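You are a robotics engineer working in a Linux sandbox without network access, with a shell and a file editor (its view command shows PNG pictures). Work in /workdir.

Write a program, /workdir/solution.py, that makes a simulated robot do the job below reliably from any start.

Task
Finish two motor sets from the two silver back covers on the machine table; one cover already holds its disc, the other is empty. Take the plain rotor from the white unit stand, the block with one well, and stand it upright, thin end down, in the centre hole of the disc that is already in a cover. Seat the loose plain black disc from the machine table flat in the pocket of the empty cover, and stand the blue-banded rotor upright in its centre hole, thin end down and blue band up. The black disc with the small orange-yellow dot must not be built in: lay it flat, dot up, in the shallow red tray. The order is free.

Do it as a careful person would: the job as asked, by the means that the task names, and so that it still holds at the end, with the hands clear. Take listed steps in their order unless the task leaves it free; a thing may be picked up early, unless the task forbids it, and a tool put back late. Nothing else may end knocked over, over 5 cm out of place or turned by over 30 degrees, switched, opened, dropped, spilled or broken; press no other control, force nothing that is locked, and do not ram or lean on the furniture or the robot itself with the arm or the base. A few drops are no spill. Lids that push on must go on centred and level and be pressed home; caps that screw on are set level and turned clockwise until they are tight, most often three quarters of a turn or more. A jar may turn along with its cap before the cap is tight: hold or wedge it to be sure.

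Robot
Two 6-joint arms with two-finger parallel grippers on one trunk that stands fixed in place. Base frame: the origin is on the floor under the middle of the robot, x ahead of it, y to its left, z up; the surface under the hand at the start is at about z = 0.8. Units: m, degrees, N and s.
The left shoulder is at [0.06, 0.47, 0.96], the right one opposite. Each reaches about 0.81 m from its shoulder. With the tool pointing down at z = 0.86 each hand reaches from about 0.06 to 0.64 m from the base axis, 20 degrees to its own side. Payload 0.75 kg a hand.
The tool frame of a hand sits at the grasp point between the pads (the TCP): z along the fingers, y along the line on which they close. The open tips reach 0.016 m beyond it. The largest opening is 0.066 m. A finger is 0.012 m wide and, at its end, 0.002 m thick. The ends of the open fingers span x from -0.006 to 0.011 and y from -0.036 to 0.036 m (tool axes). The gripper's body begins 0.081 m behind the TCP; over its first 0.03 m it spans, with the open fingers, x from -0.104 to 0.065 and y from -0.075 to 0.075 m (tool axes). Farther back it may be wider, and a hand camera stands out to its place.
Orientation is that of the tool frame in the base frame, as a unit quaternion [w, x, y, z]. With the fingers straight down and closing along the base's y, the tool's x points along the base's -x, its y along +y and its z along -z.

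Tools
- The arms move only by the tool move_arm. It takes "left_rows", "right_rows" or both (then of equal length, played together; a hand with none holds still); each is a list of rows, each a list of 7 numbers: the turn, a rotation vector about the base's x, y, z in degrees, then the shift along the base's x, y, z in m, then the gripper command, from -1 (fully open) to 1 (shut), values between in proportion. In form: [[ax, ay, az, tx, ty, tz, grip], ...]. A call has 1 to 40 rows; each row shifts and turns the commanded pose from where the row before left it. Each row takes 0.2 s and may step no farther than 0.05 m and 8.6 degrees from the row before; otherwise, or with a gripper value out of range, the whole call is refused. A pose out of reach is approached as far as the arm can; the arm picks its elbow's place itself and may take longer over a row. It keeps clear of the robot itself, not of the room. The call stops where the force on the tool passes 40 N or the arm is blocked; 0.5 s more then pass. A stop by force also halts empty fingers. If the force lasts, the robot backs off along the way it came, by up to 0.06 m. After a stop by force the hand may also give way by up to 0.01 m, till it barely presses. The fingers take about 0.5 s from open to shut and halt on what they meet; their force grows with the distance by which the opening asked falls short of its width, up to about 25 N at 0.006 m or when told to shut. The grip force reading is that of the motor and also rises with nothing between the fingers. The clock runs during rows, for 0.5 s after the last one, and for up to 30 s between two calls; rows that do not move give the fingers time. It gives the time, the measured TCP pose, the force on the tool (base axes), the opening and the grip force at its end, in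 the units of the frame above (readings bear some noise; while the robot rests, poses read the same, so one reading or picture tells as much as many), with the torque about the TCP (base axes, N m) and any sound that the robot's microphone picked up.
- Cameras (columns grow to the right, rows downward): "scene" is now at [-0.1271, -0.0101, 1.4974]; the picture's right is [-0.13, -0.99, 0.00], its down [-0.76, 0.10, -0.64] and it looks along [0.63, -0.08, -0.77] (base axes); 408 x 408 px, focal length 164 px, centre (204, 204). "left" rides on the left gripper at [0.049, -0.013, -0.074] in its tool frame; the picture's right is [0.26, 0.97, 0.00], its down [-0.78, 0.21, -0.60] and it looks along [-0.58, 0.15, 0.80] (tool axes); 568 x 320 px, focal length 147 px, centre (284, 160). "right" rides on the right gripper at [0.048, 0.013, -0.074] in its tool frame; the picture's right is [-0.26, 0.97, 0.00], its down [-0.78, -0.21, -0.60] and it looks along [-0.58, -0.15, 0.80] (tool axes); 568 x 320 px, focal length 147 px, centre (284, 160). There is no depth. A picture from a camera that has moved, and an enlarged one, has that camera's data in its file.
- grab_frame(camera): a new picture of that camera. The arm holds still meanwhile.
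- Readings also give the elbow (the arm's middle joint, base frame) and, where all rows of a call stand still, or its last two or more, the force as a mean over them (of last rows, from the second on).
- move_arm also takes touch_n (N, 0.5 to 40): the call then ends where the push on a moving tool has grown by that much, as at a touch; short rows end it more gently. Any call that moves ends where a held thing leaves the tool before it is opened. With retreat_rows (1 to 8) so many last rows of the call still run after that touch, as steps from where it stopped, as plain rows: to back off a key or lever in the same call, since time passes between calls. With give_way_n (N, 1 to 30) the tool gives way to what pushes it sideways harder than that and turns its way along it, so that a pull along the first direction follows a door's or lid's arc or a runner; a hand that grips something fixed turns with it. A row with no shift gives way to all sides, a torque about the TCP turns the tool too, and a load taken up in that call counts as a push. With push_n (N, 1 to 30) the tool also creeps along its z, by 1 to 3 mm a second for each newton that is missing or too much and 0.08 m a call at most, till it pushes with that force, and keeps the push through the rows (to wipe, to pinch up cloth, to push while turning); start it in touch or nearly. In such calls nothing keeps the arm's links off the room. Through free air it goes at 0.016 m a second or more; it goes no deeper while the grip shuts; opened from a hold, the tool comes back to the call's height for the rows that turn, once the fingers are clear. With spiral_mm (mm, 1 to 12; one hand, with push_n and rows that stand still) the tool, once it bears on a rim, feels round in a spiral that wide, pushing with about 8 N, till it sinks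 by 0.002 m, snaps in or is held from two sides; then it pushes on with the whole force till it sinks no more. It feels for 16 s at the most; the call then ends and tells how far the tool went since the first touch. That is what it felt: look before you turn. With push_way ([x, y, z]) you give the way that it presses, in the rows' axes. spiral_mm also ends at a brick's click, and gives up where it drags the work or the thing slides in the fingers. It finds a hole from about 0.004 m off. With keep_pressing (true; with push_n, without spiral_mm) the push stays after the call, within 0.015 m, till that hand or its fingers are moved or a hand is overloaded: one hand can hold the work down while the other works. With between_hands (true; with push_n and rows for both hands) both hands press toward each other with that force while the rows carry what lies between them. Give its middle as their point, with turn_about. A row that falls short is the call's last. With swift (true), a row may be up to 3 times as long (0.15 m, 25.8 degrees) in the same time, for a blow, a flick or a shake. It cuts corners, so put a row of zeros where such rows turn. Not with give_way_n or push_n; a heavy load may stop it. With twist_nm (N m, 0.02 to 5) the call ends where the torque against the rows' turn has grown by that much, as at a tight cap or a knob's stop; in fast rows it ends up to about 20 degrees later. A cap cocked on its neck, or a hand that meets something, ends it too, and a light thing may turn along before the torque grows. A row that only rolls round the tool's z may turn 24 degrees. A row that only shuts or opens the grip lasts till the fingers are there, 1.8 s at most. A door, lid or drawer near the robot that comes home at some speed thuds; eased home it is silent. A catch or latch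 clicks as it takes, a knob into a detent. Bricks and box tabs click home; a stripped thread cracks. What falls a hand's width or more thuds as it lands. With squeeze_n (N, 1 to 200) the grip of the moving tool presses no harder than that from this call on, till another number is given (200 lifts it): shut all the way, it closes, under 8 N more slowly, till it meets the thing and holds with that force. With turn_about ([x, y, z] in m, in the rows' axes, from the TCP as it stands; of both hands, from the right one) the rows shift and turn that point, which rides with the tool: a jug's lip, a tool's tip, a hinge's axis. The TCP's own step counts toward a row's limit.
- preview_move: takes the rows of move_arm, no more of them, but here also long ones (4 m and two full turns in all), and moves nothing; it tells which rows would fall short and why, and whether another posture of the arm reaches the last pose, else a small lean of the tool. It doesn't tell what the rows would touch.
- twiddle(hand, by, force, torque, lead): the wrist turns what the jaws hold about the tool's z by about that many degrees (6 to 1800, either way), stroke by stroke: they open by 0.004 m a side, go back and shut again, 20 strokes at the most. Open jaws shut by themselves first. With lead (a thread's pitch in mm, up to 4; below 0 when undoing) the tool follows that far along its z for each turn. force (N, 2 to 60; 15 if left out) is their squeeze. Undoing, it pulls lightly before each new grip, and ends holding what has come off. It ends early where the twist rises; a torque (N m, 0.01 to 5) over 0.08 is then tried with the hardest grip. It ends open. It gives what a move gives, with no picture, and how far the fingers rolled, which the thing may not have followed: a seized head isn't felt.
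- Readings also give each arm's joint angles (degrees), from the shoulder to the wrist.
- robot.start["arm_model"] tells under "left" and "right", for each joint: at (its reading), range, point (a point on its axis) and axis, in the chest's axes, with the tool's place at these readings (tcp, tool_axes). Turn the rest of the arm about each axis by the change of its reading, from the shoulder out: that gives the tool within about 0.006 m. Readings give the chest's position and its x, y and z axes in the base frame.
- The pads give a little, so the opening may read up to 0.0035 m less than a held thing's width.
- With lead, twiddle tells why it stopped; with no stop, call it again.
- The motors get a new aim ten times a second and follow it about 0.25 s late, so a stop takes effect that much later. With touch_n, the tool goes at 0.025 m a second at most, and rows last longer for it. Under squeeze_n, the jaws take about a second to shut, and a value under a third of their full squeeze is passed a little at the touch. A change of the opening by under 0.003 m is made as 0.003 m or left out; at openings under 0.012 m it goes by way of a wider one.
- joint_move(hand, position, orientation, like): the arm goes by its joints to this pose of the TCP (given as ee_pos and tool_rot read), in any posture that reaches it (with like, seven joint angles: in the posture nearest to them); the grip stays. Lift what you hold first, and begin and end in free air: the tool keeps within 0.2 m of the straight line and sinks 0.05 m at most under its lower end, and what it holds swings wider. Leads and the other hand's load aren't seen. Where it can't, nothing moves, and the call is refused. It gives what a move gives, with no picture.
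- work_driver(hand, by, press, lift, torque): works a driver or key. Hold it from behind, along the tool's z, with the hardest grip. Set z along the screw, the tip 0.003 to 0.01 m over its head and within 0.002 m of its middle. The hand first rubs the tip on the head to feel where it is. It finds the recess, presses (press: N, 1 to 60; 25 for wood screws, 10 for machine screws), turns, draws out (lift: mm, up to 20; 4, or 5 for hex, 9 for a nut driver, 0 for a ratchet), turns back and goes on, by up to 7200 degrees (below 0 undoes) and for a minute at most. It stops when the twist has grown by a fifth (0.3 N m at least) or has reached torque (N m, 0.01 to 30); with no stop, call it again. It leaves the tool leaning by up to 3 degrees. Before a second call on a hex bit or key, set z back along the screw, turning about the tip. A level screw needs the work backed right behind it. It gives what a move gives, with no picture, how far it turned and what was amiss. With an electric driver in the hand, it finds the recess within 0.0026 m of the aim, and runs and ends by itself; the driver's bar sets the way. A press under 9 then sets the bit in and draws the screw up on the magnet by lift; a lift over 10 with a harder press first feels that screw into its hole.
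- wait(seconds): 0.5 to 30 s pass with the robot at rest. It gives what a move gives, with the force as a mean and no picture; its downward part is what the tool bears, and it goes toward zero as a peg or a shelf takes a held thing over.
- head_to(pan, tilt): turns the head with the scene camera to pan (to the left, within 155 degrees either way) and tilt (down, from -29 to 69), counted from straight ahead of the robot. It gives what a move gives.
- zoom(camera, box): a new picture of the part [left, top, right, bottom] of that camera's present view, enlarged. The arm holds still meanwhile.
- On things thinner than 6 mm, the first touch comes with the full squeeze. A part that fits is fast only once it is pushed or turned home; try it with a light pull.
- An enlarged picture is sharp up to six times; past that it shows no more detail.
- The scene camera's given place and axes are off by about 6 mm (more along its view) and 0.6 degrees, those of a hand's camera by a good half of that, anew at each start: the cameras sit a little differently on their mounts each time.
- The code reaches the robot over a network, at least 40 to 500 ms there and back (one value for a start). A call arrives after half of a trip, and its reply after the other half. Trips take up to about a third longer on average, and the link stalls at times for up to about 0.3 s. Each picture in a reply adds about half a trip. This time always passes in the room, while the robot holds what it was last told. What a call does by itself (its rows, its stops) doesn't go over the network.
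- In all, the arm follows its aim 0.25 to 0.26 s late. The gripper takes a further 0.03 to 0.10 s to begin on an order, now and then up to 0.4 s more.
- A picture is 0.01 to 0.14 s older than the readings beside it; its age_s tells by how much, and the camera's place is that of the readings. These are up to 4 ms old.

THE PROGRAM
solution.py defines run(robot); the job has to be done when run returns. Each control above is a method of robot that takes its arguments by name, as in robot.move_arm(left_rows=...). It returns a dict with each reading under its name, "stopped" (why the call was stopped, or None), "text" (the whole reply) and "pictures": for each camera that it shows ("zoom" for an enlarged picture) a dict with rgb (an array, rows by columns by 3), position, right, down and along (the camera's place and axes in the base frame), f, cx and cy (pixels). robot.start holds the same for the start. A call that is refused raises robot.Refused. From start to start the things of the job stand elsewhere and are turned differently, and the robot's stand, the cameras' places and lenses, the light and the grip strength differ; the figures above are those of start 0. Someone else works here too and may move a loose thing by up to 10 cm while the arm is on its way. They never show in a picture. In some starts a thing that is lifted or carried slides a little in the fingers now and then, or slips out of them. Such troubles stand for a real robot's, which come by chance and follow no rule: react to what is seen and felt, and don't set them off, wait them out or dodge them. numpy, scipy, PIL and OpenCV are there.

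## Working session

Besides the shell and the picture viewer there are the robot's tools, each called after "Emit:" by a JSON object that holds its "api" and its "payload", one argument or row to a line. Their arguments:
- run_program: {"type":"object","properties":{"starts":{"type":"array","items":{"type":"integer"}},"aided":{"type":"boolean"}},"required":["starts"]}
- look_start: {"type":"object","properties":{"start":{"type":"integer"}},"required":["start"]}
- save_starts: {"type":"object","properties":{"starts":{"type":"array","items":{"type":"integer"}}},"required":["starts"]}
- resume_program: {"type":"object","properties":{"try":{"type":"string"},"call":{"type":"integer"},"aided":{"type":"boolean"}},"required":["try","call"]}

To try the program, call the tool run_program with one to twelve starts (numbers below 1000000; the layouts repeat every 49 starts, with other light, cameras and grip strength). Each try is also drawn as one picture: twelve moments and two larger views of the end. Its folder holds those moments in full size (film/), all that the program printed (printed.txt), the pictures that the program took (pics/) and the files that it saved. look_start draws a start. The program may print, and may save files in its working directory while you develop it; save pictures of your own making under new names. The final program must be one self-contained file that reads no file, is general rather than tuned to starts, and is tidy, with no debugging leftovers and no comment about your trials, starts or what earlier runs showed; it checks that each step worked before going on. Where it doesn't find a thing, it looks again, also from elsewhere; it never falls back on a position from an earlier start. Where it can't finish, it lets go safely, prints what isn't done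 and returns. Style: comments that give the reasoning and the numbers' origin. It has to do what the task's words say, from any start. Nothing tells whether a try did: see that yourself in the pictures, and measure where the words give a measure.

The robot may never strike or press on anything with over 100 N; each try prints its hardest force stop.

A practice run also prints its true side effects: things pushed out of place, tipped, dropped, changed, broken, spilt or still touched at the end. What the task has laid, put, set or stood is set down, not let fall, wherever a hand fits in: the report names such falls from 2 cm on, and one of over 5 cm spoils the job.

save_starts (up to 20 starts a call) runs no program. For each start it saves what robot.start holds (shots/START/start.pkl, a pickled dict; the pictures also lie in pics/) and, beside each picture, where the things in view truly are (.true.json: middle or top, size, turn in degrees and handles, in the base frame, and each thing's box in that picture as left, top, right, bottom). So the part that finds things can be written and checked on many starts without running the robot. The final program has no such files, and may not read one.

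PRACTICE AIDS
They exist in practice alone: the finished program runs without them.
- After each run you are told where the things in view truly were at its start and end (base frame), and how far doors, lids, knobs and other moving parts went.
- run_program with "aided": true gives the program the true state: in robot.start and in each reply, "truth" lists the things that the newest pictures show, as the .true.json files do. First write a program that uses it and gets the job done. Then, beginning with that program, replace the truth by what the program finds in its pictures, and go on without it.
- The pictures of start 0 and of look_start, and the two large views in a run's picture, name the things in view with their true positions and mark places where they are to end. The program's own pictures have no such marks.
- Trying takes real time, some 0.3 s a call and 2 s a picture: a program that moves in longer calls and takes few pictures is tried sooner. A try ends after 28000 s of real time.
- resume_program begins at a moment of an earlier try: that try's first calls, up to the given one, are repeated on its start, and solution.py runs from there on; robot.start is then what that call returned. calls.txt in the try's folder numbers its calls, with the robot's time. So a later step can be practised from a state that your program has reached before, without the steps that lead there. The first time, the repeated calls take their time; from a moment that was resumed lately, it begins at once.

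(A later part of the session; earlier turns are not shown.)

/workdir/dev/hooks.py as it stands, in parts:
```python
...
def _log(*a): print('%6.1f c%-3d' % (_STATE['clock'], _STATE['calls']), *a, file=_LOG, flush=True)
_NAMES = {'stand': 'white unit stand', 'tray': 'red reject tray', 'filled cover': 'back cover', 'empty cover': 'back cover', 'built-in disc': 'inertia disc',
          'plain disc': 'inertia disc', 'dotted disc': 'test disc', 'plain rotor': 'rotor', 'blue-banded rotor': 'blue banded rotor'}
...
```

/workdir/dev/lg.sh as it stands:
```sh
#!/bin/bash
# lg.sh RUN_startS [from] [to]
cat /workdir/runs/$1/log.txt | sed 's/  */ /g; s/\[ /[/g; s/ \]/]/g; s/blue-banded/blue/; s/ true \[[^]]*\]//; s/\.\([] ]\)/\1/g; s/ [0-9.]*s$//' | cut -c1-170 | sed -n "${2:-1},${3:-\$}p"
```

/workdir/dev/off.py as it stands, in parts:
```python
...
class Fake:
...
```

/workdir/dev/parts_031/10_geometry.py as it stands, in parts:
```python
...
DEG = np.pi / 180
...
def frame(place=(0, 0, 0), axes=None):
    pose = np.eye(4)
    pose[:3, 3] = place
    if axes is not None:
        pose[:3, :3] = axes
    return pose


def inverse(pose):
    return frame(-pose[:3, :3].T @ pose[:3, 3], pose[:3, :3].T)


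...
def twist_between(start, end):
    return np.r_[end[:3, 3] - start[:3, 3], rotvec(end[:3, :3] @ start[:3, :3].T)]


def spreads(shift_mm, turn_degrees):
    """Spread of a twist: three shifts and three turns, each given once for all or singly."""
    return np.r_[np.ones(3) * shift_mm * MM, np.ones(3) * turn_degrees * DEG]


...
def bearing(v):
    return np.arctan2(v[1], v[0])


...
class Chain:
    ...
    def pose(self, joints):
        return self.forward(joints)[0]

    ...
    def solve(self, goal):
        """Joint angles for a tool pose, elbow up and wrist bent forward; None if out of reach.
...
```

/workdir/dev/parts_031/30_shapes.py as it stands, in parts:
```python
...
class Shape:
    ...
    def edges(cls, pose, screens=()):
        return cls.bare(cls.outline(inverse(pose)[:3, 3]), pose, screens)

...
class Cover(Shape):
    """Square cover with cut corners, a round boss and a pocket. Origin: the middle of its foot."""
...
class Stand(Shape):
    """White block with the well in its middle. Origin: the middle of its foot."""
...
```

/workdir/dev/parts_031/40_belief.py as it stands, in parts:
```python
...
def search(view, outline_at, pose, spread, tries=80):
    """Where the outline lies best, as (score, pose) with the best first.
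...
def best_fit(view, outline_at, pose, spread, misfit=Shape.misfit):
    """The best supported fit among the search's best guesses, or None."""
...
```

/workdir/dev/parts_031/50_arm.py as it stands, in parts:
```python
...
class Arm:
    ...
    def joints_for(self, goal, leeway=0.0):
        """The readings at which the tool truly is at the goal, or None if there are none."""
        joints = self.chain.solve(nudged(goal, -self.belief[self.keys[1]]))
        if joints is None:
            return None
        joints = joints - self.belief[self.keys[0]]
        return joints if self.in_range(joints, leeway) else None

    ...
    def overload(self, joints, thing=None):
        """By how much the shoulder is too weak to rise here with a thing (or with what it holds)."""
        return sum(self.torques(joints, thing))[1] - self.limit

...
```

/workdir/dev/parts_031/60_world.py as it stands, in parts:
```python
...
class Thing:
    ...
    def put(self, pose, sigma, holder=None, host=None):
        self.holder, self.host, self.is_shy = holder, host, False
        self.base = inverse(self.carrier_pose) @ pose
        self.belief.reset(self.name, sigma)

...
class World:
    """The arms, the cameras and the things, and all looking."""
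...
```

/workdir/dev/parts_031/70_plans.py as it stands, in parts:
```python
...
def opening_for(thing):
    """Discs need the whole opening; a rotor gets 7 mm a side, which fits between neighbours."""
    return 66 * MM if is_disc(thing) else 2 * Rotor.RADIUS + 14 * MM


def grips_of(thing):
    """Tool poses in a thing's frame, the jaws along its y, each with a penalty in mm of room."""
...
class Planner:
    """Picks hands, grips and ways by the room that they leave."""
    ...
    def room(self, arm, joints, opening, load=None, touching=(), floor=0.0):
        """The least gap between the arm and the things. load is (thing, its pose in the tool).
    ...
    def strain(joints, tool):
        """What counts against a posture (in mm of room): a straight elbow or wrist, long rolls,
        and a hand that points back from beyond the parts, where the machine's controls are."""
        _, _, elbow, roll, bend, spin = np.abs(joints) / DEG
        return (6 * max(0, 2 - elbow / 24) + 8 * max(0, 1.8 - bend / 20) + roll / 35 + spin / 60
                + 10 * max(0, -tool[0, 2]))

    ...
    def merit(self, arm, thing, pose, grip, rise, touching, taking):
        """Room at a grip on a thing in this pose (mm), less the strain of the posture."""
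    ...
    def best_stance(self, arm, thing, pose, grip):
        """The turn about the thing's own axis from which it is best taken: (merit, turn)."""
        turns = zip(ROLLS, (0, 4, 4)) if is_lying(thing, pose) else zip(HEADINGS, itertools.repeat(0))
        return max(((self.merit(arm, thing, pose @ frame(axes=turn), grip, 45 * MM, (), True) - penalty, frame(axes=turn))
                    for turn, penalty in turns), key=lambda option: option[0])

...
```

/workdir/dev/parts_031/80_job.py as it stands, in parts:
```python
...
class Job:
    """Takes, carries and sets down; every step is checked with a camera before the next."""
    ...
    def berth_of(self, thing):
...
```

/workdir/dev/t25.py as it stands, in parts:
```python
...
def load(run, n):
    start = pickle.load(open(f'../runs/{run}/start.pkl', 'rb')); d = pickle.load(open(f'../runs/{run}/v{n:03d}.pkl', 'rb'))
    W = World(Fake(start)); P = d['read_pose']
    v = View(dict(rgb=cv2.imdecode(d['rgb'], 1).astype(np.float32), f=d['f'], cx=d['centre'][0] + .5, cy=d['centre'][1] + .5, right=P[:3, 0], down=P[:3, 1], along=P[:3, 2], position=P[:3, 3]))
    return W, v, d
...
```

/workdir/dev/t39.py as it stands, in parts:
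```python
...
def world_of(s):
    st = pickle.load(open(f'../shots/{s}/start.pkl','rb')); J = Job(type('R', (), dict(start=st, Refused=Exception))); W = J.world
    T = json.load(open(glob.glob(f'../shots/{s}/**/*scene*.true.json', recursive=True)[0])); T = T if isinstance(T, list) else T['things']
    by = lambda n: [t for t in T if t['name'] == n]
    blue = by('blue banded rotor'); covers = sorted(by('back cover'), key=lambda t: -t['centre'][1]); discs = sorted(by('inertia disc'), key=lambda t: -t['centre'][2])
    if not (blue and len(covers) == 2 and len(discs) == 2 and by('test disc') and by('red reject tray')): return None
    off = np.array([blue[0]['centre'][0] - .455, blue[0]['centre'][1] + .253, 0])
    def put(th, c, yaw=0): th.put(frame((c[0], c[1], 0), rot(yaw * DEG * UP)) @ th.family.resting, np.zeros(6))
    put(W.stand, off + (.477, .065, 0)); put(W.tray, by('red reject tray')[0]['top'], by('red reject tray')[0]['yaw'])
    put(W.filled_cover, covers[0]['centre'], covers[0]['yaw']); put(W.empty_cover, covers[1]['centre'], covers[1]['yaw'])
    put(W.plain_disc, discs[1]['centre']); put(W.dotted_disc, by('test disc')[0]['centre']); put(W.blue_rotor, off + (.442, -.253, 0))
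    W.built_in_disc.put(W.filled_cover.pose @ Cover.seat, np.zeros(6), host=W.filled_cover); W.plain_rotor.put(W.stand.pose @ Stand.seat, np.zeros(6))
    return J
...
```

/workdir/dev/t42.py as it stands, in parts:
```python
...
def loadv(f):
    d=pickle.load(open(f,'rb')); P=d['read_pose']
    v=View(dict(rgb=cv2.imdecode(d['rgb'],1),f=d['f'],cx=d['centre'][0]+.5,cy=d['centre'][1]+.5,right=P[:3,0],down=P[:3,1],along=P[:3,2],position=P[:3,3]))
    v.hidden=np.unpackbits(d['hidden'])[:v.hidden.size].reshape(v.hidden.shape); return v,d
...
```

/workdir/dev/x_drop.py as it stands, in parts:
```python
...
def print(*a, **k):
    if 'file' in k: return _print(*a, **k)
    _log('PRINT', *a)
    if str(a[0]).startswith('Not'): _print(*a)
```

```bash
cd /workdir/runs/032_start34; python3 -c "
import cv2,numpy as np
ims=[cv2.imread('v%03d.png'%i) for i in (8,9,12,18)]
print([i.shape for i in ims])
ims=[cv2.resize(i,None,fx=1.5,fy=1.5,interpolation=cv2.INTER_NEAREST) for i in ims]
cv2.imwrite('/tmp/a.png',np.vstack([np.hstack(ims[:2]),np.hstack(ims[2:])]))"; cd /workdir/dev; cat t42.py | head -40; cat lib.py; cat off.py | head -60
```

```text
[(320, 568, 3), (320, 568, 3), (320, 568, 3), (320, 568, 3)]
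from lib import *
from off import overlay
def loadv(f):
    d=pickle.load(open(f,'rb')); P=d['read_pose']
    v=View(dict(rgb=cv2.imdecode(d['rgb'],1),f=d['f'],cx=d['centre'][0]+.5,cy=d['centre'][1]+.5,right=P[:3,0],down=P[:3,1],along=P[:3,2],position=P[:3,3]))
    v.hidden=np.unpackbits(d['hidden'])[:v.hidden.size].reshape(v.hidden.shape); return v,d
DIP=4*DEG
def variant(base,look,keep=True):
    class L(base):
        @classmethod
        def outline(cls,eye):
            rows=[base.outline(eye)]
            radii,heights=cls.flank[:,:1],cls.flank[:,2:3]
            for side in (1,-1):
                a=np.pi+np.arctan2(-eye[1],-eye[0])/2+side*(45*DEG+DIP)+0*radii
                out=np.c_[np.cos(a),np.sin(a),0*a]
                rows.append(edge_rows(radii*out+heights*UP,UP,-side*np.c_[-np.sin(a),np.cos(a),0*a],look))
            return np.vstack(rows)
    return L
if __name__=='__main__':
    ims=[]
    for name in sys.argv[1:]:
        r,n=name.split(':'); v,d=loadv(f'../runs/{r}/v{int(n):03d}.pkl'); base=globals()[d['shape']]; sp=d['spread'].copy()
        P=d['pose']; sp[3:,3:]+=np.outer(P[:3,1],P[:3,1])*(4*DEG)**2; sp[:3,:3]+=np.outer(P[:3,0],P[:3,0])*(2*MM)**2
        out=[]
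        for sh in (base,variant(base,ANY_EDGE)):
            f=best_fit(v,lambda p:sh.edges(p,d['screens']),P,sp,sh.misfit); out.append('%.2f/%.2f'%(f.support,f.even_support))
        pix=in_picture(v,sh.edges(f.pose,d['screens']),f.pose)[1]; im=overlay(v,[(pix,(255,0,0))],3); c=(pix.mean(0)*3).astype(int)
        im=np.pad(im,((420,420),(200,200),(0,0)))[c[1]+20:c[1]+820,c[0]+20:c[0]+380]; ims.append(im); print(name,out)
    cv2.imwrite('/tmp/m.png',np.hstack(ims)[:,:,::-1])
import glob,pickle,time,sys
exec(''.join(open(f).read() for f in sorted(glob.glob('/workdir/dev/parts/*.py'))))
np.set_printoptions(suppress=True,linewidth=220,precision=2)
from lib import *
class Fake:
    def __init__(s,start): s.start=start
def pano(D):
    n=D['n'];t=D['tiles'];w=D['pic'];parts=[]
    for z in t:
        u=int(round(204-z['cx']/6));v=int(round(204-z['cy']/6))
        parts.append(z['rgb']*w['rgb'][v:v+68,u:u+68].mean()/z['rgb'].mean())
    return View({**t[0],'rgb':np.vstack([np.hstack(parts[k:k+n[0]]) for k in range(0,len(parts),n[0])]).astype(np.float32)})
def overlay(view,items,scale=1):
    im=np.clip(view.rgb,0,255).astype(np.uint8).copy()
    if scale!=1: im=cv2.resize(im,None,fx=scale,fy=scale,interpolation=cv2.INTER_CUBIC)
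    for pix,c in items:
        for p in pix: cv2.circle(im,tuple(np.rint((p+.5)*scale-.5).astype(int).tolist()),1,c,-1)
    return im
if __name__=='__main__':
  for run in sys.argv[1:]:
    D=pickle.load(open(f'../runs/{run}/data.pkl','rb'));v=pano(D);W=World(Fake(D['start']));eye=W.eyes[None];items=[]
    for th in (W.stand,W.tray,W.filled_cover,W.empty_cover,W.plain_disc,W.blue_rotor,W.plain_rotor):
        t=time.time();c=W.sweep(v,eye,th.shape);print(th.name,'%.1f s'%(time.time()-t))
        for p in c[:4]:
            th.put(p,np.zeros(6));th.put(p,th.sliding(5,6));pose_of,_,sp=W.expect(eye,th)
            f=best_fit(v,W.outline_of(th),pose_of(),sp)
            if f:
                P=eye.pose@f.pose;print('   ',p[:3,3]*1e3,P[:3,3]*1e3,'sup %.2f sur %.1f'%(f.support,f.surprise),'%.1f'%(time.time()-t))
                if f.support>.5: items.append((in_picture(v,W.outline_of(th)(f.pose),f.pose)[1],(255,0,255)))
        th.base=None
    cv2.imwrite('/tmp/a.png',overlay(v,items)[:,:,::-1])
```

View /tmp/a.png

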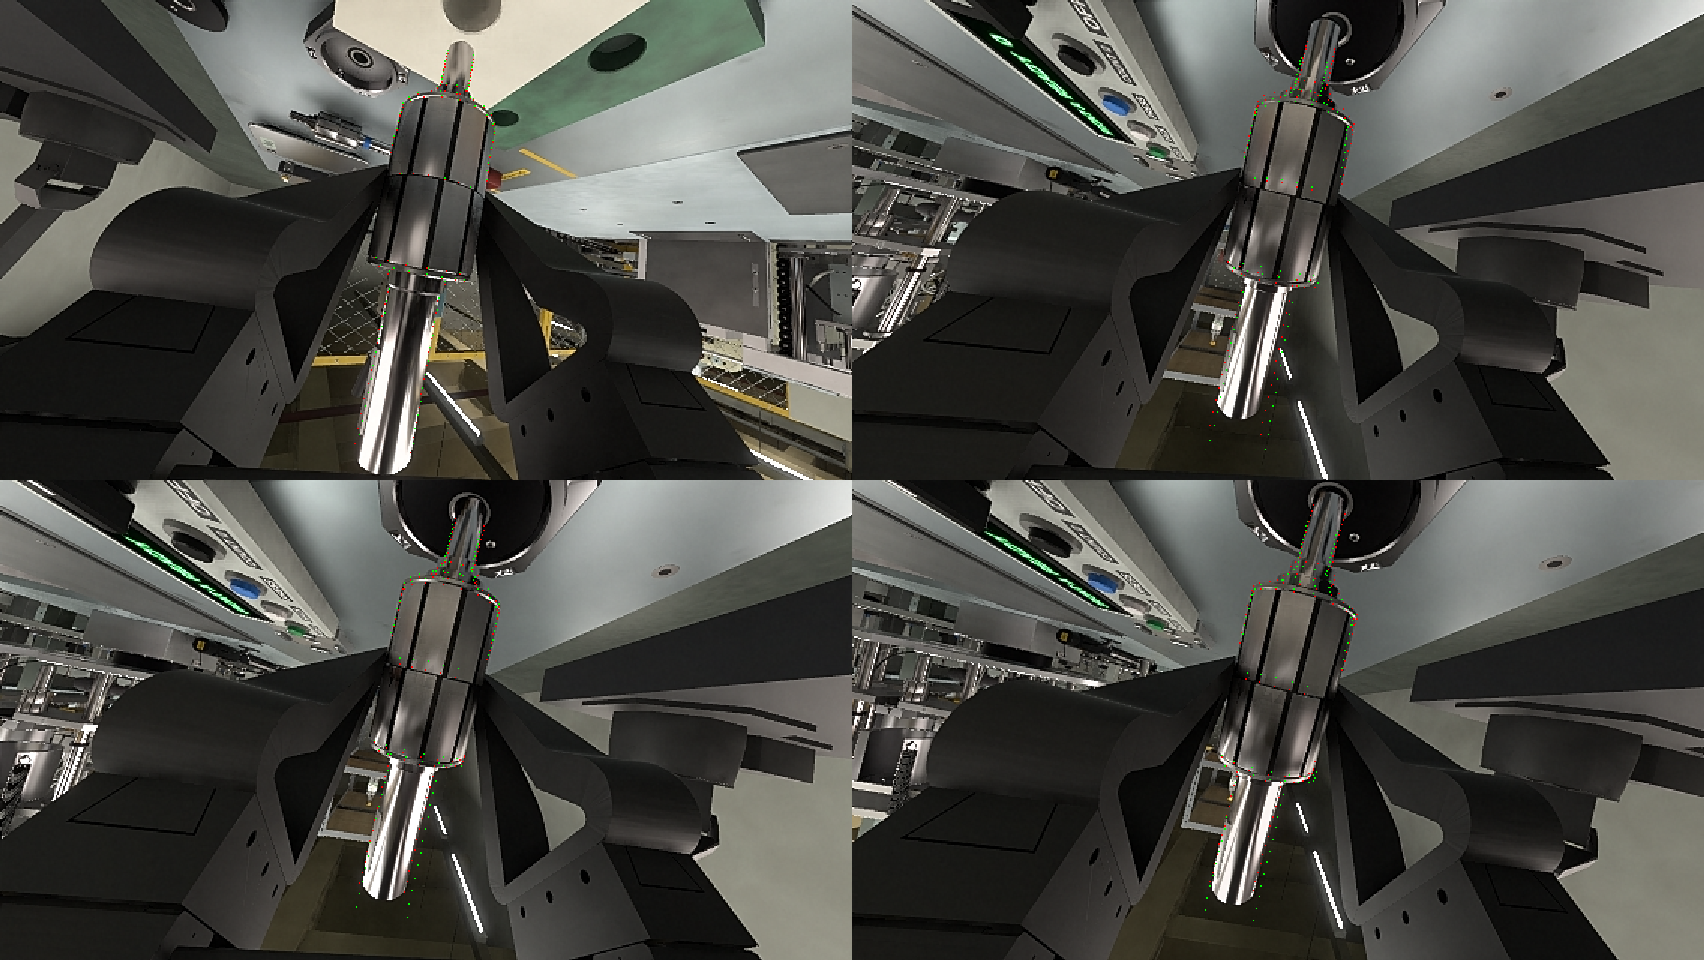

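```bash
cd /workdir/runs; python3 -c "
import cv2,numpy as np
ims=[cv2.imread(f) for f in ('032_start34/v017.png','032_start34/v041.png')]
import glob,re
for r in ('032_start32','032_start36'):
    for l in open(r+'/log.txt'):
        m=re.search(r'(v\d+) scene plain rotor HELD',l)
        if m: ims.append(cv2.imread(r+'/'+m[1]+'.png')); break
cv2.imwrite('/tmp/a.png',np.hstack(ims))"; cd /workdir/dev; cat > t50.py <<'E'
from t42 import *
import re
r=sys.argv[1]
for l in open(f'../runs/{r}/log.txt'):
    m=re.search(r'(v\d+) (left|right) (plain|blue-banded) rotor HELD.*tilt (\S+)',l)
    if not m: continue
    v,d=loadv(f'../runs/{r}/{m[1]}.pkl'); sh=globals()[d['shape']]; P=d['pose']; out=[]
    for w in (0,5):
        sp=d['spread'].copy(); R=P[:3,:3]
        s=w*spreads((1.5, 0.15, 1.5), (0.8, 2.5, 0)); sp[:3,:3]+=R@np.diag(s[:3]**2)@R.T; sp[3:,3:]+=R@np.diag(s[3:]**2)@R.T
        f=best_fit(v,lambda p:sh.edges(p,d['screens']),P,sp,sh.misfit)
        t=twist_between(P,f.pose)
        # update
        H=f.rows; news=f.values+H@t; K=np.linalg.solve(H@sp@H.T+np.eye(6),H@sp).T; x=K@news; C=sp-K@H@sp
        out.append('sup %.2f sur %.1f fit %s %5.1f upd %s %5.1f sd %.1f'%(f.support,f.surprise,(t[:3]@R*1e3).round(1),(t[3:]@R)[1]/DEG,(x[:3]@R*1e3).round(1),(x[3:]@R)[1]/DEG,np.sqrt(R[:,1]@C[3:,3:]@R[:,1])/DEG))
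    print(m[1],m[4],' | '.join(out))
E
OMP_NUM_THREADS=1 python3 t50.py 032_start34
```

```text
v007 0.3/0 sup 0.75 sur 0.3 fit [-0.3  0.1  0.2]   0.2 upd [-0.1  0.1  0.1]   0.2 sd 1.6 | sup 0.74 sur 0.1 fit [-0.4  0.1  0.2]   0.1 upd [-0.4  0.1  0.2]   0.1 sd 1.8
v008 1.4/1 sup 0.79 sur 0.9 fit [-0.7 -0.1  0.7]  -1.3 upd [-0.1 -0.   0.6]  -1.0 sd 1.5 | sup 0.78 sur 0.1 fit [-0.   0.   0.3]  -0.7 upd [-0.1  0.   0.3]  -0.7 sd 1.8
v009 4.6/15 sup 0.50 sur 2.5 fit [-2.4 -0.2  0.1]   5.7 upd [-1.1 -0.  -0.3]   4.4 sd 1.8 | sup 0.75 sur 1.2 fit [ 0.5 -0.2 -0.3]  14.9 upd [ 0.6 -0.2 -0.4]  14.7 sd 1.8
v012 4.6/10 sup 0.59 sur 2.4 fit [2.6 0.1 0.2]   6.1 upd [ 1.2 -0.   0.4]   4.8 sd 1.6 | sup 0.61 sur 0.7 fit [ 1.8 -0.2  0.2]   8.0 upd [ 1.7 -0.2  0.2]   7.8 sd 1.8
v018 6.6/10 sup 0.68 sur 3.0 fit [ 0.7 -0.2 -0.3]   8.4 upd [ 0.7 -0.1 -0.3]   6.4 sd 1.6 | sup 0.70 sur 0.8 fit [ 0.7 -0.2 -0.4]   9.5 upd [ 0.7 -0.2 -0.4]   9.3 sd 1.8
v024 6.4/10 sup 0.62 sur 2.8 fit [0.7 0.1 0. ]   8.3 upd [0.2 0.  0. ]   6.3 sd 1.5 | sup 0.67 sur 0.8 fit [ 0.3 -0.1 -0.2]  10.0 upd [ 0.2 -0.1 -0.2]   9.8 sd 1.8
v030 5.0/8 sup 0.65 sur 2.3 fit [0.8 0.1 0.3]   6.7 upd [0.2 0.  0.2]   5.1 sd 1.5 | sup 0.64 sur 0.6 fit [0.7 0.1 0.2]   7.0 upd [0.6 0.1 0.2]   6.9 sd 1.7
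v036 3.5/6 sup 0.70 sur 1.6 fit [0.7 0.1 0.1]   4.5 upd [ 0.2  0.  -0. ]   3.4 sd 1.5 | sup 0.70 sur 0.4 fit [0.8 0.1 0.2]   5.0 upd [0.7 0.1 0.2]   4.8 sd 1.7
v042 2.6/4 sup 0.70 sur 1.3 fit [-0.  -0.1 -0.1]   3.6 upd [ 0.2 -0.  -0.1]   2.6 sd 1.4 | sup 0.69 sur 0.3 fit [-0.1 -0.1 -0.1]   3.8 upd [ 0.2 -0.  -0.1]   3.6 sd 1.7
v045 2.9/5 sup 0.69 sur 1.5 fit [-0.4 -0.1 -0.2]   3.9 upd [ 0. -0. -0.]   2.9 sd 1.4 | sup 0.71 sur 0.6 fit [-1.9 -0.3  0.1]   5.1 upd [-1.5 -0.3  0.3]   5.1 sd 1.6
v048 3.4/5 sup 0.74 sur 1.2 fit [-0.6 -0.1 -0.2]   1.3 upd [-0. -0.  0.]   0.6 sd 1.1 | sup 0.73 sur 0.2 fit [-0.7 -0.  -0.1]   2.4 upd [-0.7 -0.  -0. ]   2.4 sd 1.6
v094 89.1/90 sup 0.71 sur 1.4 fit [ 2.3 -0.3 -0.2]  -1.1 upd [ 0.6 -0.1 -0.1]  -0.9 sd 1.5 | sup 0.70 sur 0.5 fit [ 2.3 -0.4 -0.2]  -1.2 upd [ 1.8 -0.3 -0.2]  -1.1 sd 1.7
v095 88.6/90 sup 0.66 sur 0.9 fit [ 1.6 -0.2 -0.1]   0.5 upd [ 0.5 -0.1 -0. ]   0.4 sd 1.5 | sup 0.65 sur 0.4 fit [ 1.6 -0.2 -0.1]   0.5 upd [ 1.2 -0.2 -0.1]   0.5 sd 1.8
v096 0.0/1 sup 0.67 sur 0.2 fit [ 0.3 -0.   0.1]   0.0 upd [ 0.2 -0.   0.1]  -0.1 sd 1.5 | sup 0.66 sur 0.0 fit [ 0.3 -0.   0.1]  -0.1 upd [ 0.4 -0.   0.1]  -0.2 sd 1.8
v103 0.4/1 sup 0.65 sur 0.7 fit [ 0.4 -0.2  0.1]  -0.4 upd [-0.1 -0.1  0.1]  -0.4 sd 1.5 | sup 0.64 sur 0.3 fit [ 0.6 -0.2  0.2]  -1.7 upd [ 0.3 -0.2  0.2]  -1.7 sd 1.8
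```

View /tmp/a.png

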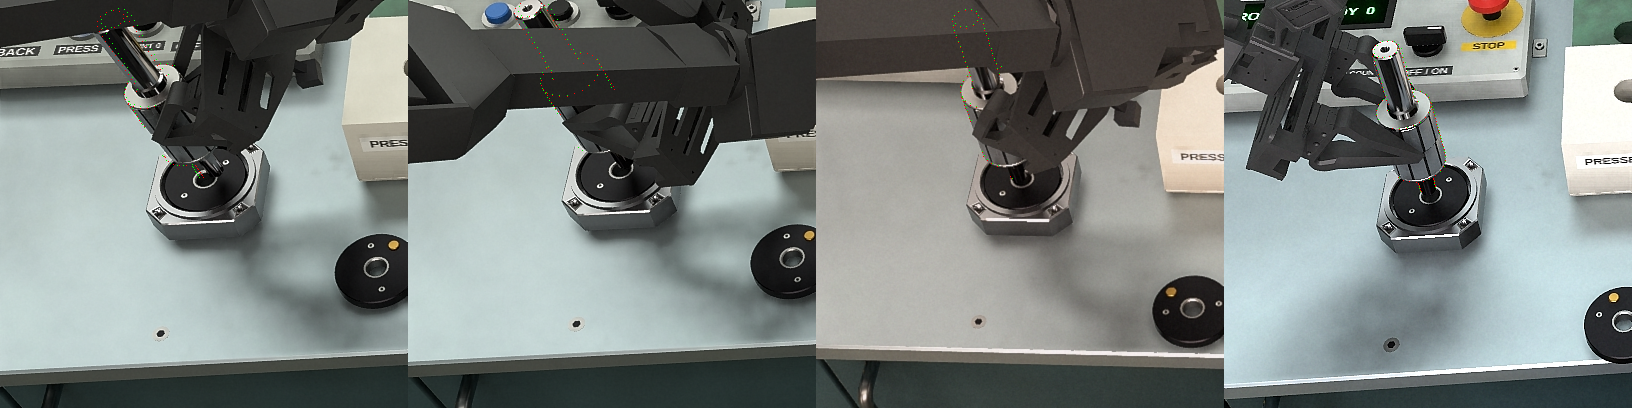

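```bash
cd /workdir/dev; cat t47.py | head -50; cat t25.py | head -40
```

```text
from t35 import *
run,n=sys.argv[1],int(sys.argv[2]); W,v,d=load(run,n); eye=W.eyes[None]
W.empty_cover.bare_shape=Cover; W.plain_disc.is_seated=True
for th in W.things: W.find(v,eye,th); print(th.name, th.place*1e3 if th.is_known else None, th.is_known and th.pose[:3,2])
J=Job.__new__(Job); J.world=W; J.planner=P=Planner(W); J.anchors={W.plain_rotor: W.built_in_disc, W.plain_disc: W.empty_cover,W.dotted_disc: W.tray, W.blue_rotor: W.plain_disc}
th=W.blue_rotor; b=J.berth_of(th); arm=W.arms[0]
for g,pen in grips_of(th):
    tool=th.pose@g; post=[arm.joints_for(shifted(tool,s)) for s in (0,way_out(th,th.pose,tool),.045*UP)]
    j=arm.chain.solve(tool)
    print(round(np.arccos(-g[2,2])/DEG),[p is not None for p in post],None if j is None else j/DEG,post[0] is not None and (round(P.room(arm,post[0],opening_for(th),None,(th,))*1e3,1),round(arm.overload(post[0],th),1)),P.best_stance(arm,th,th.pose,g)[0],P.best_choice(arm,th,g,b)[0])
print(P.plan(th,b))
from lib import *
from off import Fake, overlay
def load(run, n):
    start = pickle.load(open(f'../runs/{run}/start.pkl', 'rb')); d = pickle.load(open(f'../runs/{run}/v{n:03d}.pkl', 'rb'))
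    W = World(Fake(start)); P = d['read_pose']
    v = View(dict(rgb=cv2.imdecode(d['rgb'], 1).astype(np.float32), f=d['f'], cx=d['centre'][0] + .5, cy=d['centre'][1] + .5, right=P[:3, 0], down=P[:3, 1], along=P[:3, 2], position=P[:3, 3]))
    return W, v, d
if __name__ == '__main__':
    W, v, d = load(sys.argv[1], int(sys.argv[2])); eye = W.eyes[None]
    for th in W.things:
        t = time.time(); W.find(v, eye, th); print(th.name, th.place * 1e3 if th.is_known else None, '%.1fs' % (time.time() - t))
    th = W.plain_rotor
    if th.is_known: th.lose()
    items = []
    for p in W.sweep(v, eye, Rotor):
        th.put(p, spreads(.3, .2)); W.belief.loosen(th.name, th.sliding(8, 6)); pose_of, _, sp = W.expect(eye, th); sc = W.screens(th)
        f = best_fit(v, lambda pose: th.shape.edges(pose, sc), pose_of(), sp, th.shape.misfit)
        print(p[:3, 3] * 1e3, p[:3, 2], W.is_free(th, p, -8 * MM), f and (round(f.support, 2), round(f.surprise, 1)))
        items.append((in_picture(v, Rotor.edges(inverse(eye.pose) @ p), inverse(eye.pose) @ p)[1], (255, 0, 255)))
    cv2.imwrite('/tmp/m.png', overlay(v, items)[:, :, ::-1])
def scenes(run):
    out = []
    for f in sorted(glob.glob(f'../runs/{run}/v*.pkl')):
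        d = pickle.load(open(f, 'rb'))
        if d['eye'] == 'scene' and len(d['hidden']) > 408 * 408 / 8 * 2: out.append(int(f[-7:-4]))
    return out
```

```bash
cd /workdir/dev; cat > t51.py <<'E'
from t25 import *
def world(run):
    d=pickle.load(open(f'../runs/{run}/v001.pkl','rb'))
    n=[int(f[-7:-4]) for f in sorted(glob.glob(f'../runs/{run}/v*.pkl'))]
    start=pickle.load(open(f'../runs/{run}/start.pkl','rb')); W=World(Fake(start))
    T=[x for x in start['truth'] if 'centre' in x]+[x for x in d['truth']]
    def get(name,k=0): return [x for x in T if x['name']==name]
    z=np.zeros(6)+1e-4
    st=get('white unit stand')[0]['centre']; o=np.array(st)-[0.477,0.065,0.834]; o[2]=0
    W.stand.put(frame((st[0],st[1],.8)),z); W.filled_cover.put(frame(o+(0.415,0.23,.8)),z)
    W.built_in_disc.put(W.filled_cover.pose@Cover.seat,z,host=W.filled_cover); W.plain_rotor.put(W.stand.pose@Stand.seat,z)
    c=[x for x in get('back cover') if x['centre'][1]<o[1]+0.1][0]; W.empty_cover.put(frame((*c['centre'][:2],.8)),z)
    J=Job.__new__(Job); J.world=W; J.planner=Planner(W); J.anchors={W.plain_rotor: W.built_in_disc, W.plain_disc: W.empty_cover,W.dotted_disc: W.tray, W.blue_rotor: W.plain_disc}
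    return W,J
if __name__=='__main__':
    W,J=world(sys.argv[1]); P=J.planner; th=W.plain_rotor; b=J.berth_of(th); arm=W.arms[1]
    for g,pen in grips_of(th)[:5]:
        print('lean',round(np.arccos(-g[2,2])/DEG),'take %.1f'%P.best_stance(arm,th,th.pose,g)[0])
        for ch in b.poses:
            m=P.merit(arm,th,b.pose(ch),g,b.rise,b.touching,False)
            if m>-15:
                t=b.pose(ch)@g; j=arm.joints_for(t); print('   head %4.0f merit %5.1f'%(bearing(t[:3,2])/DEG,m),(j/DEG).round(),'over %.1f strain %.1f room %.0f'%(arm.overload(j,th),P.strain(j,t),P.room(arm,j,opening_for(th),(th,inverse(g)),(th,*b.touching))*1e3))
E
OMP_NUM_THREADS=1 python3 t51.py 032_start34; OMP_NUM_THREADS=1 python3 t51.py 032_start32 | head -32
```

```text
lean 40 take 11.0
   head    0 merit   2.3 [ 40.   7. 131. -71.  26. 102.] over -3.7 strain 7.7 room 65
   head   15 merit   2.7 [ 44.  10. 126. -62.  39. 108.] over -3.4 strain 3.6 room 64
   head   30 merit   0.2 [ 46.  15. 119. -54.  50. 114.] over -3.0 strain 3.5 room 54
   head   45 merit   4.1 [ 47.  20. 111. -47.  61. 120.] over -2.5 strain 3.3 room 48
   head   60 merit   7.8 [ 46.  25. 102. -41.  72. 126.] over -2.1 strain 3.3 room 44
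   head   75 merit  10.8 [ 45.  29.  94. -35.  81. 132.] over -1.6 strain 3.2 room 27
   head   90 merit  11.9 [ 42.  34.  86. -29.  90. 140.] over -1.2 strain 3.1 room 24
   head  105 merit  10.2 [ 39.  38.  78. -22.  97. 148.] over -0.8 strain 4.8 room 23
   head  120 merit   8.7 [ 36.  41.  72. -16. 104. 157.] over -0.6 strain 6.3 room 26
   head  135 merit   7.2 [ 32.  43.  68.  -9. 108. 167.] over -0.4 strain 7.6 room 34
   head  165 merit   3.6 [  25.   44.   67.    7.  108. -170.] over -0.4 strain 9.2 room 53
   head  180 merit   0.5 [  21.   42.   71.   14.  105. -160.] over -0.5 strain 9.5 room 63
   head -165 merit  -3.0 [  18.   39.   77.   21.   99. -150.] over -0.8 strain 9.3 room 65
   head -150 merit  -5.1 [  15.   35.   84.   27.   92. -142.] over -1.1 strain 8.7 room 65
   head -135 merit  -0.2 [  12.   31.   92.   33.   83. -134.] over -1.5 strain 7.7 room 65
   head -120 merit   4.6 [  10.   26.  100.   39.   74. -128.] over -2.0 strain 6.5 room 65
   head -105 merit   9.1 [   9.   21.  109.   45.   64. -121.] over -2.4 strain 5.0 room 65
   head  -90 merit  11.6 [  10.   16.  117.   52.   53. -116.] over -2.9 strain 3.4 room 65
   head  -75 merit  11.5 [  11.   11.  124.   60.   42. -110.] over -3.3 strain 3.5 room 65
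   head  -60 merit   8.6 [  15.    8.  130.   69.   29. -103.] over -3.6 strain 6.4 room 65
lean 45 take 11.7
   head    0 merit   2.4 [ 42.   7. 134. -86.  28. 118.] over -3.8 strain 7.5 room 57
   head   15 merit   2.3 [ 46.  11. 128. -72.  41. 119.] over -3.5 strain 4.0 room 57
   head   30 merit  -0.1 [ 49.  16. 120. -61.  53. 121.] over -3.0 strain 3.8 room 52
   head   45 merit   3.9 [ 49.  21. 111. -52.  64. 125.] over -2.5 strain 3.6 room 43
   head   60 merit   7.6 [ 48.  27. 102. -44.  74. 129.] over -2.0 strain 3.4 room 40
   head   75 merit  10.7 [ 46.  32.  92. -38.  85. 134.] over -1.5 strain 3.3 room 20
   head   90 merit  11.8 [ 43.  37.  83. -31.  94. 141.] over -1.1 strain 3.2 room 15
   head  105 merit  10.0 [ 40.  41.  75. -25. 102. 148.] over -0.7 strain 5.0 room 15
   head  120 merit   8.0 [ 36.  45.  68. -17. 109. 157.] over -0.4 strain 6.7 room 19
   head -165 merit  -3.7 [  17.   42.   73.   23.  104. -150.] over -0.6 strain 10.0 room 57
   head -150 merit  -5.7 [  14.   38.   81.   29.   96. -142.] over -1.0 strain 9.3 room 57
   head -135 merit  -0.8 [  11.   33.   90.   36.   87. -136.] over -1.4 strain 8.3 room 57
   head -120 merit   4.1 [   9.   28.   99.   43.   77. -130.] over -1.9 strain 6.9 room 57
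   head -105 merit   8.7 [   7.   23.  109.   50.   67. -126.] over -2.4 strain 5.4 room 57
   head  -90 merit  11.3 [   7.   17.  118.   58.   55. -122.] over -2.9 strain 3.7 room 57
   head  -75 merit  11.1 [   9.   13.  126.   69.   44. -119.] over -3.4 strain 3.9 room 57
   head  -60 merit   8.9 [  13.    8.  133.   82.   31. -118.] over -3.7 strain 6.1 room 57
   head  -45 merit   3.0 [  19.    5.  137.  104.   18. -123.] over -3.9 strain 12.0 room 57
lean 50 take 11.4
   head    0 merit   3.5 [ 44.   8. 136. -99.  32. 132.] over -3.8 strain 6.5 room 49
   head   15 merit   1.9 [ 48.  13. 129. -80.  44. 128.] over -3.5 strain 4.4 room 49
   head   30 merit  -0.4 [ 50.  18. 121. -66.  56. 128.] over -3.0 strain 4.0 room 49
   head   45 merit   3.7 [ 51.  23. 111. -56.  67. 129.] over -2.5 strain 3.8 room 38
   head   60 merit   7.5 [ 49.  29. 101. -48.  78. 132.] over -1.9 strain 3.6 room 33
   head   75 merit   9.9 [ 47.  34.  91. -40.  88. 136.] over -1.4 strain 3.4 room 14
   head   90 merit   4.6 [ 44.  39.  81. -34.  98. 141.] over -0.9 strain 3.3 room 8
   head  105 merit   2.3 [ 41.  44.  72. -27. 107. 148.] over -0.5 strain 5.2 room 8
   head -165 merit  -4.5 [  17.   45.   70.   25.  109. -150.] over -0.5 strain 10.6 room 49
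   head -150 merit  -6.3 [  13.   41.   79.   32.  100. -143.] over -0.8 strain 9.9 room 49
   head -135 merit  -1.3 [  10.   35.   88.   39.   90. -137.] over -1.3 strain 8.8 room 49
   head -120 merit   3.7 [   7.   30.   99.   46.   80. -133.] over -1.8 strain 7.4 room 49
   head -105 merit   8.4 [   6.   25.  109.   54.   69. -130.] over -2.4 strain 5.7 room 49
   head  -90 merit  11.0 [   6.   19.  119.   64.   58. -128.] over -2.9 strain 4.0 room 49
   head  -75 merit  10.7 [   7.   14.  127.   76.   47. -128.] over -3.4 strain 4.3 room 49
   head  -60 merit   9.8 [  11.    9.  135.   94.   35. -131.] over -3.8 strain 5.2 room 49
   head  -45 merit   4.4 [  18.    6.  140.  121.   24. -142.] over -4.0 strain 10.6 room 49
   head  -15 merit   1.2 [  36.    6.  141. -131.   22.  147.] over -4.0 strain 12.0 room 49
lean 55 take 10.9
   head    0 merit   4.5 [  45.   10.  138. -109.   38.  143.] over -3.9 strain 5.5 room 40
   head   15 merit   1.5 [ 50.  15. 131. -87.  48. 136.] over -3.5 strain 4.8 room 40
   head   30 merit  -0.6 [ 52.  20. 122. -71.  59. 134.] over -3.0 strain 4.3 room 40
   head   45 merit   3.5 [ 52.  25. 111. -60.  70. 133.] over -2.5 strain 3.9 room 32
   head   60 merit   7.3 [ 51.  31. 100. -51.  81. 135.] over -1.9 strain 3.7 room 25
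   head   75 merit   6.0 [ 48.  37.  90. -43.  91. 137.] over -1.3 strain 3.5 room 10
   head   90 merit  -1.1 [ 45.  42.  79. -36. 102. 142.] over -0.8 strain 3.4 room 2
   head -150 merit  -6.8 [  12.   43.   76.   34.  104. -143.] over -0.7 strain 10.5 room 40
   head -135 merit  -1.8 [   9.   38.   87.   41.   94. -138.] over -1.2 strain 9.3 room 40
   head -120 merit   3.3 [   6.   32.   98.   49.   83. -135.] over -1.7 strain 7.7 room 40
   head -105 merit   8.1 [   4.   27.  109.   57.   73. -134.] over -2.3 strain 6.0 room 40
   head  -90 merit  10.8 [   4.   21.  119.   68.   62. -133.] over -2.9 strain 4.2 room 40
   head  -75 merit  10.4 [   5.   16.  129.   82.   51. -135.] over -3.4 strain 4.6 room 40
   head  -60 merit   9.7 [  10.   11.  137.  102.   40. -141.] over -3.8 strain 5.3 room 40
   head  -45 merit   6.7 [  17.    8.  142.  132.   31. -153.] over -4.0 strain 8.3 room 40
lean 60 take 10.5
   head    0 merit   4.1 [  47.   13.  140. -115.   44.  151.] over -3.8 strain 5.8 room 32
   head   15 merit   1.3 [ 52.  17. 132. -92.  53. 143.] over -3.5 strain 5.0 room 32
   head   30 merit  -0.9 [ 54.  22. 122. -76.  63. 139.] over -3.0 strain 4.5 room 32
   head   45 merit   3.4 [ 54.  28. 111. -63.  73. 137.] over -2.4 strain 4.1 room 27
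   head   60 merit   7.2 [ 52.  33. 100. -54.  84. 137.] over -1.8 strain 3.8 room 17
   head   75 merit   5.0 [ 49.  39.  88. -46.  95. 139.] over -1.2 strain 3.6 room 10
   head -150 merit  -7.3 [  11.   46.   74.   37.  108. -143.] over -0.6 strain 10.9 room 32
   head -135 merit  -2.2 [   8.   41.   85.   44.   98. -139.] over -1.1 strain 9.7 room 32
   head -120 merit   2.9 [   5.   35.   97.   52.   87. -137.] over -1.7 strain 8.1 room 32
   head -105 merit   7.8 [   3.   29.  108.   61.   76. -137.] over -2.3 strain 6.3 room 32
   head  -90 merit  10.6 [   2.   23.  119.   72.   65. -138.] over -2.8 strain 4.4 room 32
   head  -75 merit  10.1 [   4.   18.  130.   88.   55. -142.] over -3.4 strain 4.9 room 32
   head  -60 merit   9.4 [   8.   14.  138.  109.   46. -149.] over -3.8 strain 5.6 room 32
   head  -45 merit   8.4 [  16.   10.  144.  138.   39. -161.] over -4.0 strain 6.6 room 32
lean 40 take 8.4
   head    0 merit   3.3 [ 47.  12. 124. -65.  31. 100.] over -3.0 strain 5.4 room 65
   head   15 merit   1.5 [ 50.  16. 118. -57.  44. 107.] over -2.6 strain 3.4 room 64
   head   30 merit   1.6 [ 52.  20. 110. -50.  56. 113.] over -2.2 strain 3.3 room 54
   head   45 merit   5.5 [ 52.  25. 101. -44.  67. 120.] over -1.8 strain 3.3 room 48
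   head   60 merit   8.9 [ 51.  31.  92. -38.  77. 126.] over -1.3 strain 3.2 room 44
   head   75 merit  11.8 [ 49.  36.  83. -32.  87. 133.] over -0.8 strain 3.1 room 27
   head   90 merit  11.7 [ 46.  40.  74. -27.  96. 141.] over -0.4 strain 3.1 room 23
   head  105 merit   9.1 [ 43.  45.  66. -20. 104. 149.] over -0.1 strain 4.7 room 23
   head  180 merit  -3.5 [  26.   46.   63.   17.  107. -154.] over -0.0 strain 9.5 room 63
   head -165 merit  -5.0 [  23.   42.   70.   24.  100. -145.] over -0.3 strain 9.3 room 65
   head -150 merit  -3.7 [  20.   38.   79.   30.   92. -136.] over -0.7 strain 8.7 room 65
   head -135 merit   1.0 [  18.   33.   88.   35.   82. -129.] over -1.1 strain 7.7 room 65
   head -120 merit   5.7 [  17.   28.   97.   41.   72. -122.] over -1.5 strain 6.4 room 65
   head -105 merit   9.9 [  16.   23.  106.   47.   61. -116.] over -2.0 strain 5.0 room 65
   head  -90 merit  11.6 [  17.   18.  114.   54.   49. -110.] over -2.5 strain 3.4 room 65
   head  -75 merit  11.5 [  20.   13.  121.   61.   37. -104.] over -2.8 strain 3.5 room 65
   head  -60 merit   6.7 [ 24.  10. 127.  68.  24. -96.] over -3.1 strain 8.3 room 65
   head  -15 merit   1.4 [ 42.   9. 128. -71.  18.  91.] over -3.2 strain 10.8 room 65
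lean 45 take 8.8
   head    0 merit   3.4 [ 49.  12. 126. -78.  33. 114.] over -3.1 strain 5.4 room 57
   head   15 merit   1.2 [ 52.  17. 119. -66.  46. 116.] over -2.7 strain 3.8 room 57
   head   30 merit   1.4 [ 53.  22. 111. -56.  58. 119.] over -2.2 strain 3.6 room 52
   head   45 merit   5.3 [ 53.  27. 101. -48.  69. 124.] over -1.7 strain 3.4 room 43
   head   60 merit   8.8 [ 52.  33.  91. -42.  80. 128.] over -1.2 strain 3.3 room 40
   head   75 merit  11.6 [ 50.  38.  81. -35.  91. 134.] over -0.7 strain 3.2 room 20
   head   90 merit  11.2 [ 47.  43.  71. -29. 101. 141.] over -0.3 strain 3.2 room 15
   head -165 merit  -6.1 [  22.   45.   67.   26.  105. -144.] over -0.1 strain 10.0 room 57
   head -150 merit  -4.4 [  19.   40.   76.   33.   95. -137.] over -0.5 strain 9.3 room 57
   head -135 merit   0.4 [  17.   35.   86.   39.   85. -131.] over -1.0 strain 8.3 room 57
   head -120 merit   5.2 [  15.   30.   96.   45.   74. -126.] over -1.5 strain 6.9 room 57
   head -105 merit   9.5 [  15.   24.  106.   52.   63. -121.] over -2.0 strain 5.4 room 57
```

```bash
cd /workdir/dev; ls ../runs/032_start36/film; python3 - <<'E'
import pickle,numpy as np
np.set_printoptions(suppress=True,precision=1,linewidth=200)
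M=pickle.load(open('../runs/032_start36/moves.pkl','rb'))
for m in M:
    if 98<=m['call']<=118: print(m['call'],np.degrees(m['path'][0]),'->',np.degrees(m['path'][-1]),'aim',np.degrees(m['aim']),'after',np.degrees(m['after']),np.array(m['F']))
E
grep -l "force on the tool" ../runs/02[4-9]*/log.txt ../runs/03*/log.txt | while read f; do r=$(basename $(dirname $f)); ./lg.sh $r | grep -B4 "force on the tool" | cut -c1-150 | sed "s/^/$r /" | grep -v " v[0-9]"; done | cut -c1-170 | head -60
```

```text
00_0s.png
01_35s.png
02_59s.png
03_91s.png
04_111s.png
05_131s.png
06_155s.png
07_187s.png
08_214s.png
09_252s.png
10_296s.png
11_320s.png
98 [64.6 39.  79.5 -1.7 47.7 10.6] -> [64.6 35.4 77.6 -1.5 53.2 10.4] aim [64.7 33.3 75.7 -1.6 54.3 10.4] after [64.6 35.2 77.9 -1.6 53.2 10.5] [-1.2 -3.4 -3.9]
100 [64.6 35.2 77.9 -1.6 53.2 10.5] -> [15.6 57.8 33.9  0.2 74.1  4.3] aim [15.9 59.4 30.2 -0.1 76.   4.6] after [15.7 58.1 34.2  0.3 73.9  4.4] [32.7  8.7 -1.2]
107 [15.6 56.8 36.2  0.8 73.   4. ] -> [15.6 56.3 36.3  0.6 72.8  4.2] aim [15.8 53.7 37.3  0.3 72.2  4.5] after [15.6 56.7 36.2  0.5 72.7  4.2] [-3.5 -0.8 -4.4]
110 [15.6 56.7 36.2  0.5 72.7  4.2] -> [15.6 57.7 40.3  0.7 67.4  4.2] aim [15.5 59.1 39.8  0.9 67.6  4.3] after [15.6 58.3 40.2  0.6 67.6  4.4] [ 8.5  1.4 -4.7]
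113 [15.6 58.3 40.2  0.6 67.6  4.4] -> [15.6 58.8 40.2  0.6 67.6  4.4] aim [15.6 59.8 39.2  0.7 68.   4.5] after [15.6 58.7 39.8  0.7 67.6  4.3] [-21.1  -6.   -4. ]
114 [15.6 58.7 39.8  0.7 67.6  4.3] -> [15.6 59.2 39.8  0.7 67.6  4.3] aim [15.6 60.3 38.8  0.8 68.   4.4] after [15.6 59.2 39.   0.8 68.1  4.3] [-20.3  -5.   -4.8]
116 [15.6 59.2 38.3  0.8 68.5  4.3] -> [15.6 57.7 32.6  0.8 75.7  4.4] aim [15.6 55.  32.6  0.8 75.7  4.5] after [15.6 58.2 30.9  0.9 76.2  4.3] [24.4  6.8  3.7]
024_start7  176.8 c116 jaws 0 -> 58.5
024_start7  176.8 c117 taken; grip error [-1.7 0.2 -0.7 -0.4 -0.8 0]
024_start7  176.8 c117 SET dotted disc
024_start7  178.5 c118 PRINT the right arm stopped: stopped in row 4 (right hand): the force on the tool passed its limit at 40 N (the readings are from after th
025_start11  202.6 c137 SET blue rotor
025_start11  206.3 c138 line miss [0.7 -0.5 1.2 -0 0.5] F [-2 0 -9] over 1.0
025_start11  209.3 c140 relieved q [23.9 53.5 51.9 -1.7 123.6 27.3] over 0.2 limit 10.7
025_start11  217.7 c141 PRINT the right arm stopped: stopped in row 23 (right hand): the force on the tool passed its limit at 40 N (the readings are from after t
026_start16  214.9 c137 SET blue rotor
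026_start16  218.6 c138 line miss [-0.1 0.6 -2 -0 0.7] F [11 5 -11] over 1.0
026_start16  220.8 c140 relieved q [27.3 58.6 41.9 10.3 123.5 30.7] over 0.7 limit 10.7
026_start16  225.3 c141 PRINT the right arm stopped: stopped in row 3 (right hand): the force on the tool passed its limit at 40 N (the readings are from after th
026_start18  220.7 c146 SET blue rotor
026_start18  224.4 c147 line miss [1.8 -0.9 -4.3 -0 0.7] F [21 9 -10] over 1.2
026_start18  226.7 c149 relieved q [24.3 58.1 40.7 -0.4 124.4 29.5] over 0.8 limit 10.7
026_start18  231.4 c150 PRINT the right arm stopped: stopped in row 4 (right hand): the force on the tool passed its limit at 40 N (the readings are from after th
026_start20  455.3 c326 edge miss [6 1.5 6 -1.9 -0.3] F [7 2 -15]
026_start20  456.7 c327 dip miss [5 -0.7 8.1 -2.8 0.5] F [-2 0 -14]
026_start20  458.1 c328 dip miss [5.1 -2.5 7.7 -3.3 0.7] F [12 4 -13]
026_start20  459.5 c329 dip miss [5.1 -3.9 9.2 -3.8 0.9] F [7 2 -13]
026_start20  460.7 c330 PRINT the right arm stopped: stopped in row 4 (right hand): the force on the tool passed its limit at 40 N (the readings are from after th
026_start23  219.6 c140 SET blue rotor
026_start23  223.4 c141 line miss [0.7 0.3 -0.7 -0 0.6] F [1 0 -11] over 1.0
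026_start23  226.0 c143 relieved q [27.6 57.2 46 1.7 124.3 29.2] over 0.5 limit 10.7
026_start23  234.0 c144 PRINT the right arm stopped: stopped in row 23 (right hand): the force on the tool passed its limit at 40 N (the readings are from after t
028_start20  301.2 c142 travel right to [474.9 -85.2 875.9] miss [-0.7 -0.3 4.3 -0.6 0.4 0] q [40.5 56.9 31 5.2 98.3 162.8] zero [2.9 0.5 0.2 -6.6 -1.3 0.4]
028_start20  303.4 c146 PRINT the right arm stopped: stopped in row 5 (right hand): the force on the tool passed its limit at 40 N (the readings are from after th
028_start20  303.4 c146 SET plain disc
028_start20  303.4 c147 relieved q [40.4 56.5 33.8 5.6 96 163.3] over -0.9 limit 10.7
028_start20  305.0 c148 PRINT the right arm stopped: stopped in row 4 (right hand): the force on the tool passed its limit at 40 N (the readings are from after th
028_start20  305.0 c148 SET plain disc
028_start20  305.0 c149 relieved q [40.3 55.6 34.8 5.4 95.4 162.5] over -0.9 limit 10.7
028_start20  306.7 c150 PRINT the right arm stopped: stopped in row 4 (right hand): the force on the tool passed its limit at 40 N (the readings are from after th
028_start20  306.7 c150 SET plain disc
028_start20  306.7 c151 relieved q [40.3 55.9 34.7 5.8 95.5 162.8] over -0.9 limit 10.7
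028_start20  308.2 c152 PRINT the right arm stopped: stopped in row 3 (right hand): the force on the tool passed its limit at 40 N (the readings are from after th
029_start1  437.6 c242 SET plain rotor
029_start1  441.9 c243 line miss [1.7 2.2 1.4 -0 -0.2] F [7 9 -9] over -1.7
029_start1  441.9 c244 relieved q [47.3 20.9 111.4 -59.6 36.9 -77.5] over -1.7 limit 10.7
029_start1  451.6 c245 PRINT the right arm stopped: stopped in row 38 (right hand): the force on the tool passed its limit at 40 N (the readings are from after t
029_start1  451.6 c245 SET plain rotor
029_start1  459.4 c247 relieved q [57.4 50.7 61.7 11.5 123.1 -29.3] over -0.3 limit 10.7
029_start1  466.6 c248 PRINT the right arm stopped: stopped in row 30 (right hand): the force on the tool passed its limit at 40 N (the readings are from after t
029_start1  466.6 c248 SET plain rotor
029_start1  470.8 c250 PRINT the right arm stopped: stopped in row 13 (right hand): the force on the tool passed its limit at 40 N (the readings are from after t
029_start1 --
029_start1  493.8 c261 edge miss [1.8 3.1 9.2 1.4 -0.1] F [-16 -21 -12]
029_start1  495.5 c262 edge miss [0.4 1.3 5.1 0.8 -0.2] F [5 7 -9]
029_start1  497.1 c263 edge miss [1.4 2 8.2 1 -0.3] F [-14 -23 -11]
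029_start1  498.6 c264 PRINT the right arm stopped: stopped in row 4 (right hand): the force on the tool passed its limit at 40 N (the readings are from after th
029_start1 --
029_start1  503.4 c266 line miss [-0.7 1.1 6.6 0.4 0] F [11 16 -4] over 3.7
029_start1  503.4 c266 SET plain rotor
029_start1  510.9 c268 relieved q [57.1 63 50 58.6 123.7 -28.3] over 0.6 limit 10.7
029_start1  515.2 c269 PRINT the right arm stopped: stopped in row 6 (right hand): the force on the tool passed its limit at 40 N (the readings are from after th
029_start2  109.0 c48 jaws 0 -> 39.3
029_start2  109.0 c49 taken; grip error [-1.5 0.1 -0.8 -0.1 0.2 -0]
029_start2  109.0 c49 ASIDE blue rotor
029_start2  113.6 c50 PRINT the right arm stopped: stopped in row 14 (right hand): the force on the tool passed its limit at 40 N (the readings are from after th
029_start2  113.6 c50 ASIDE blue rotor
```

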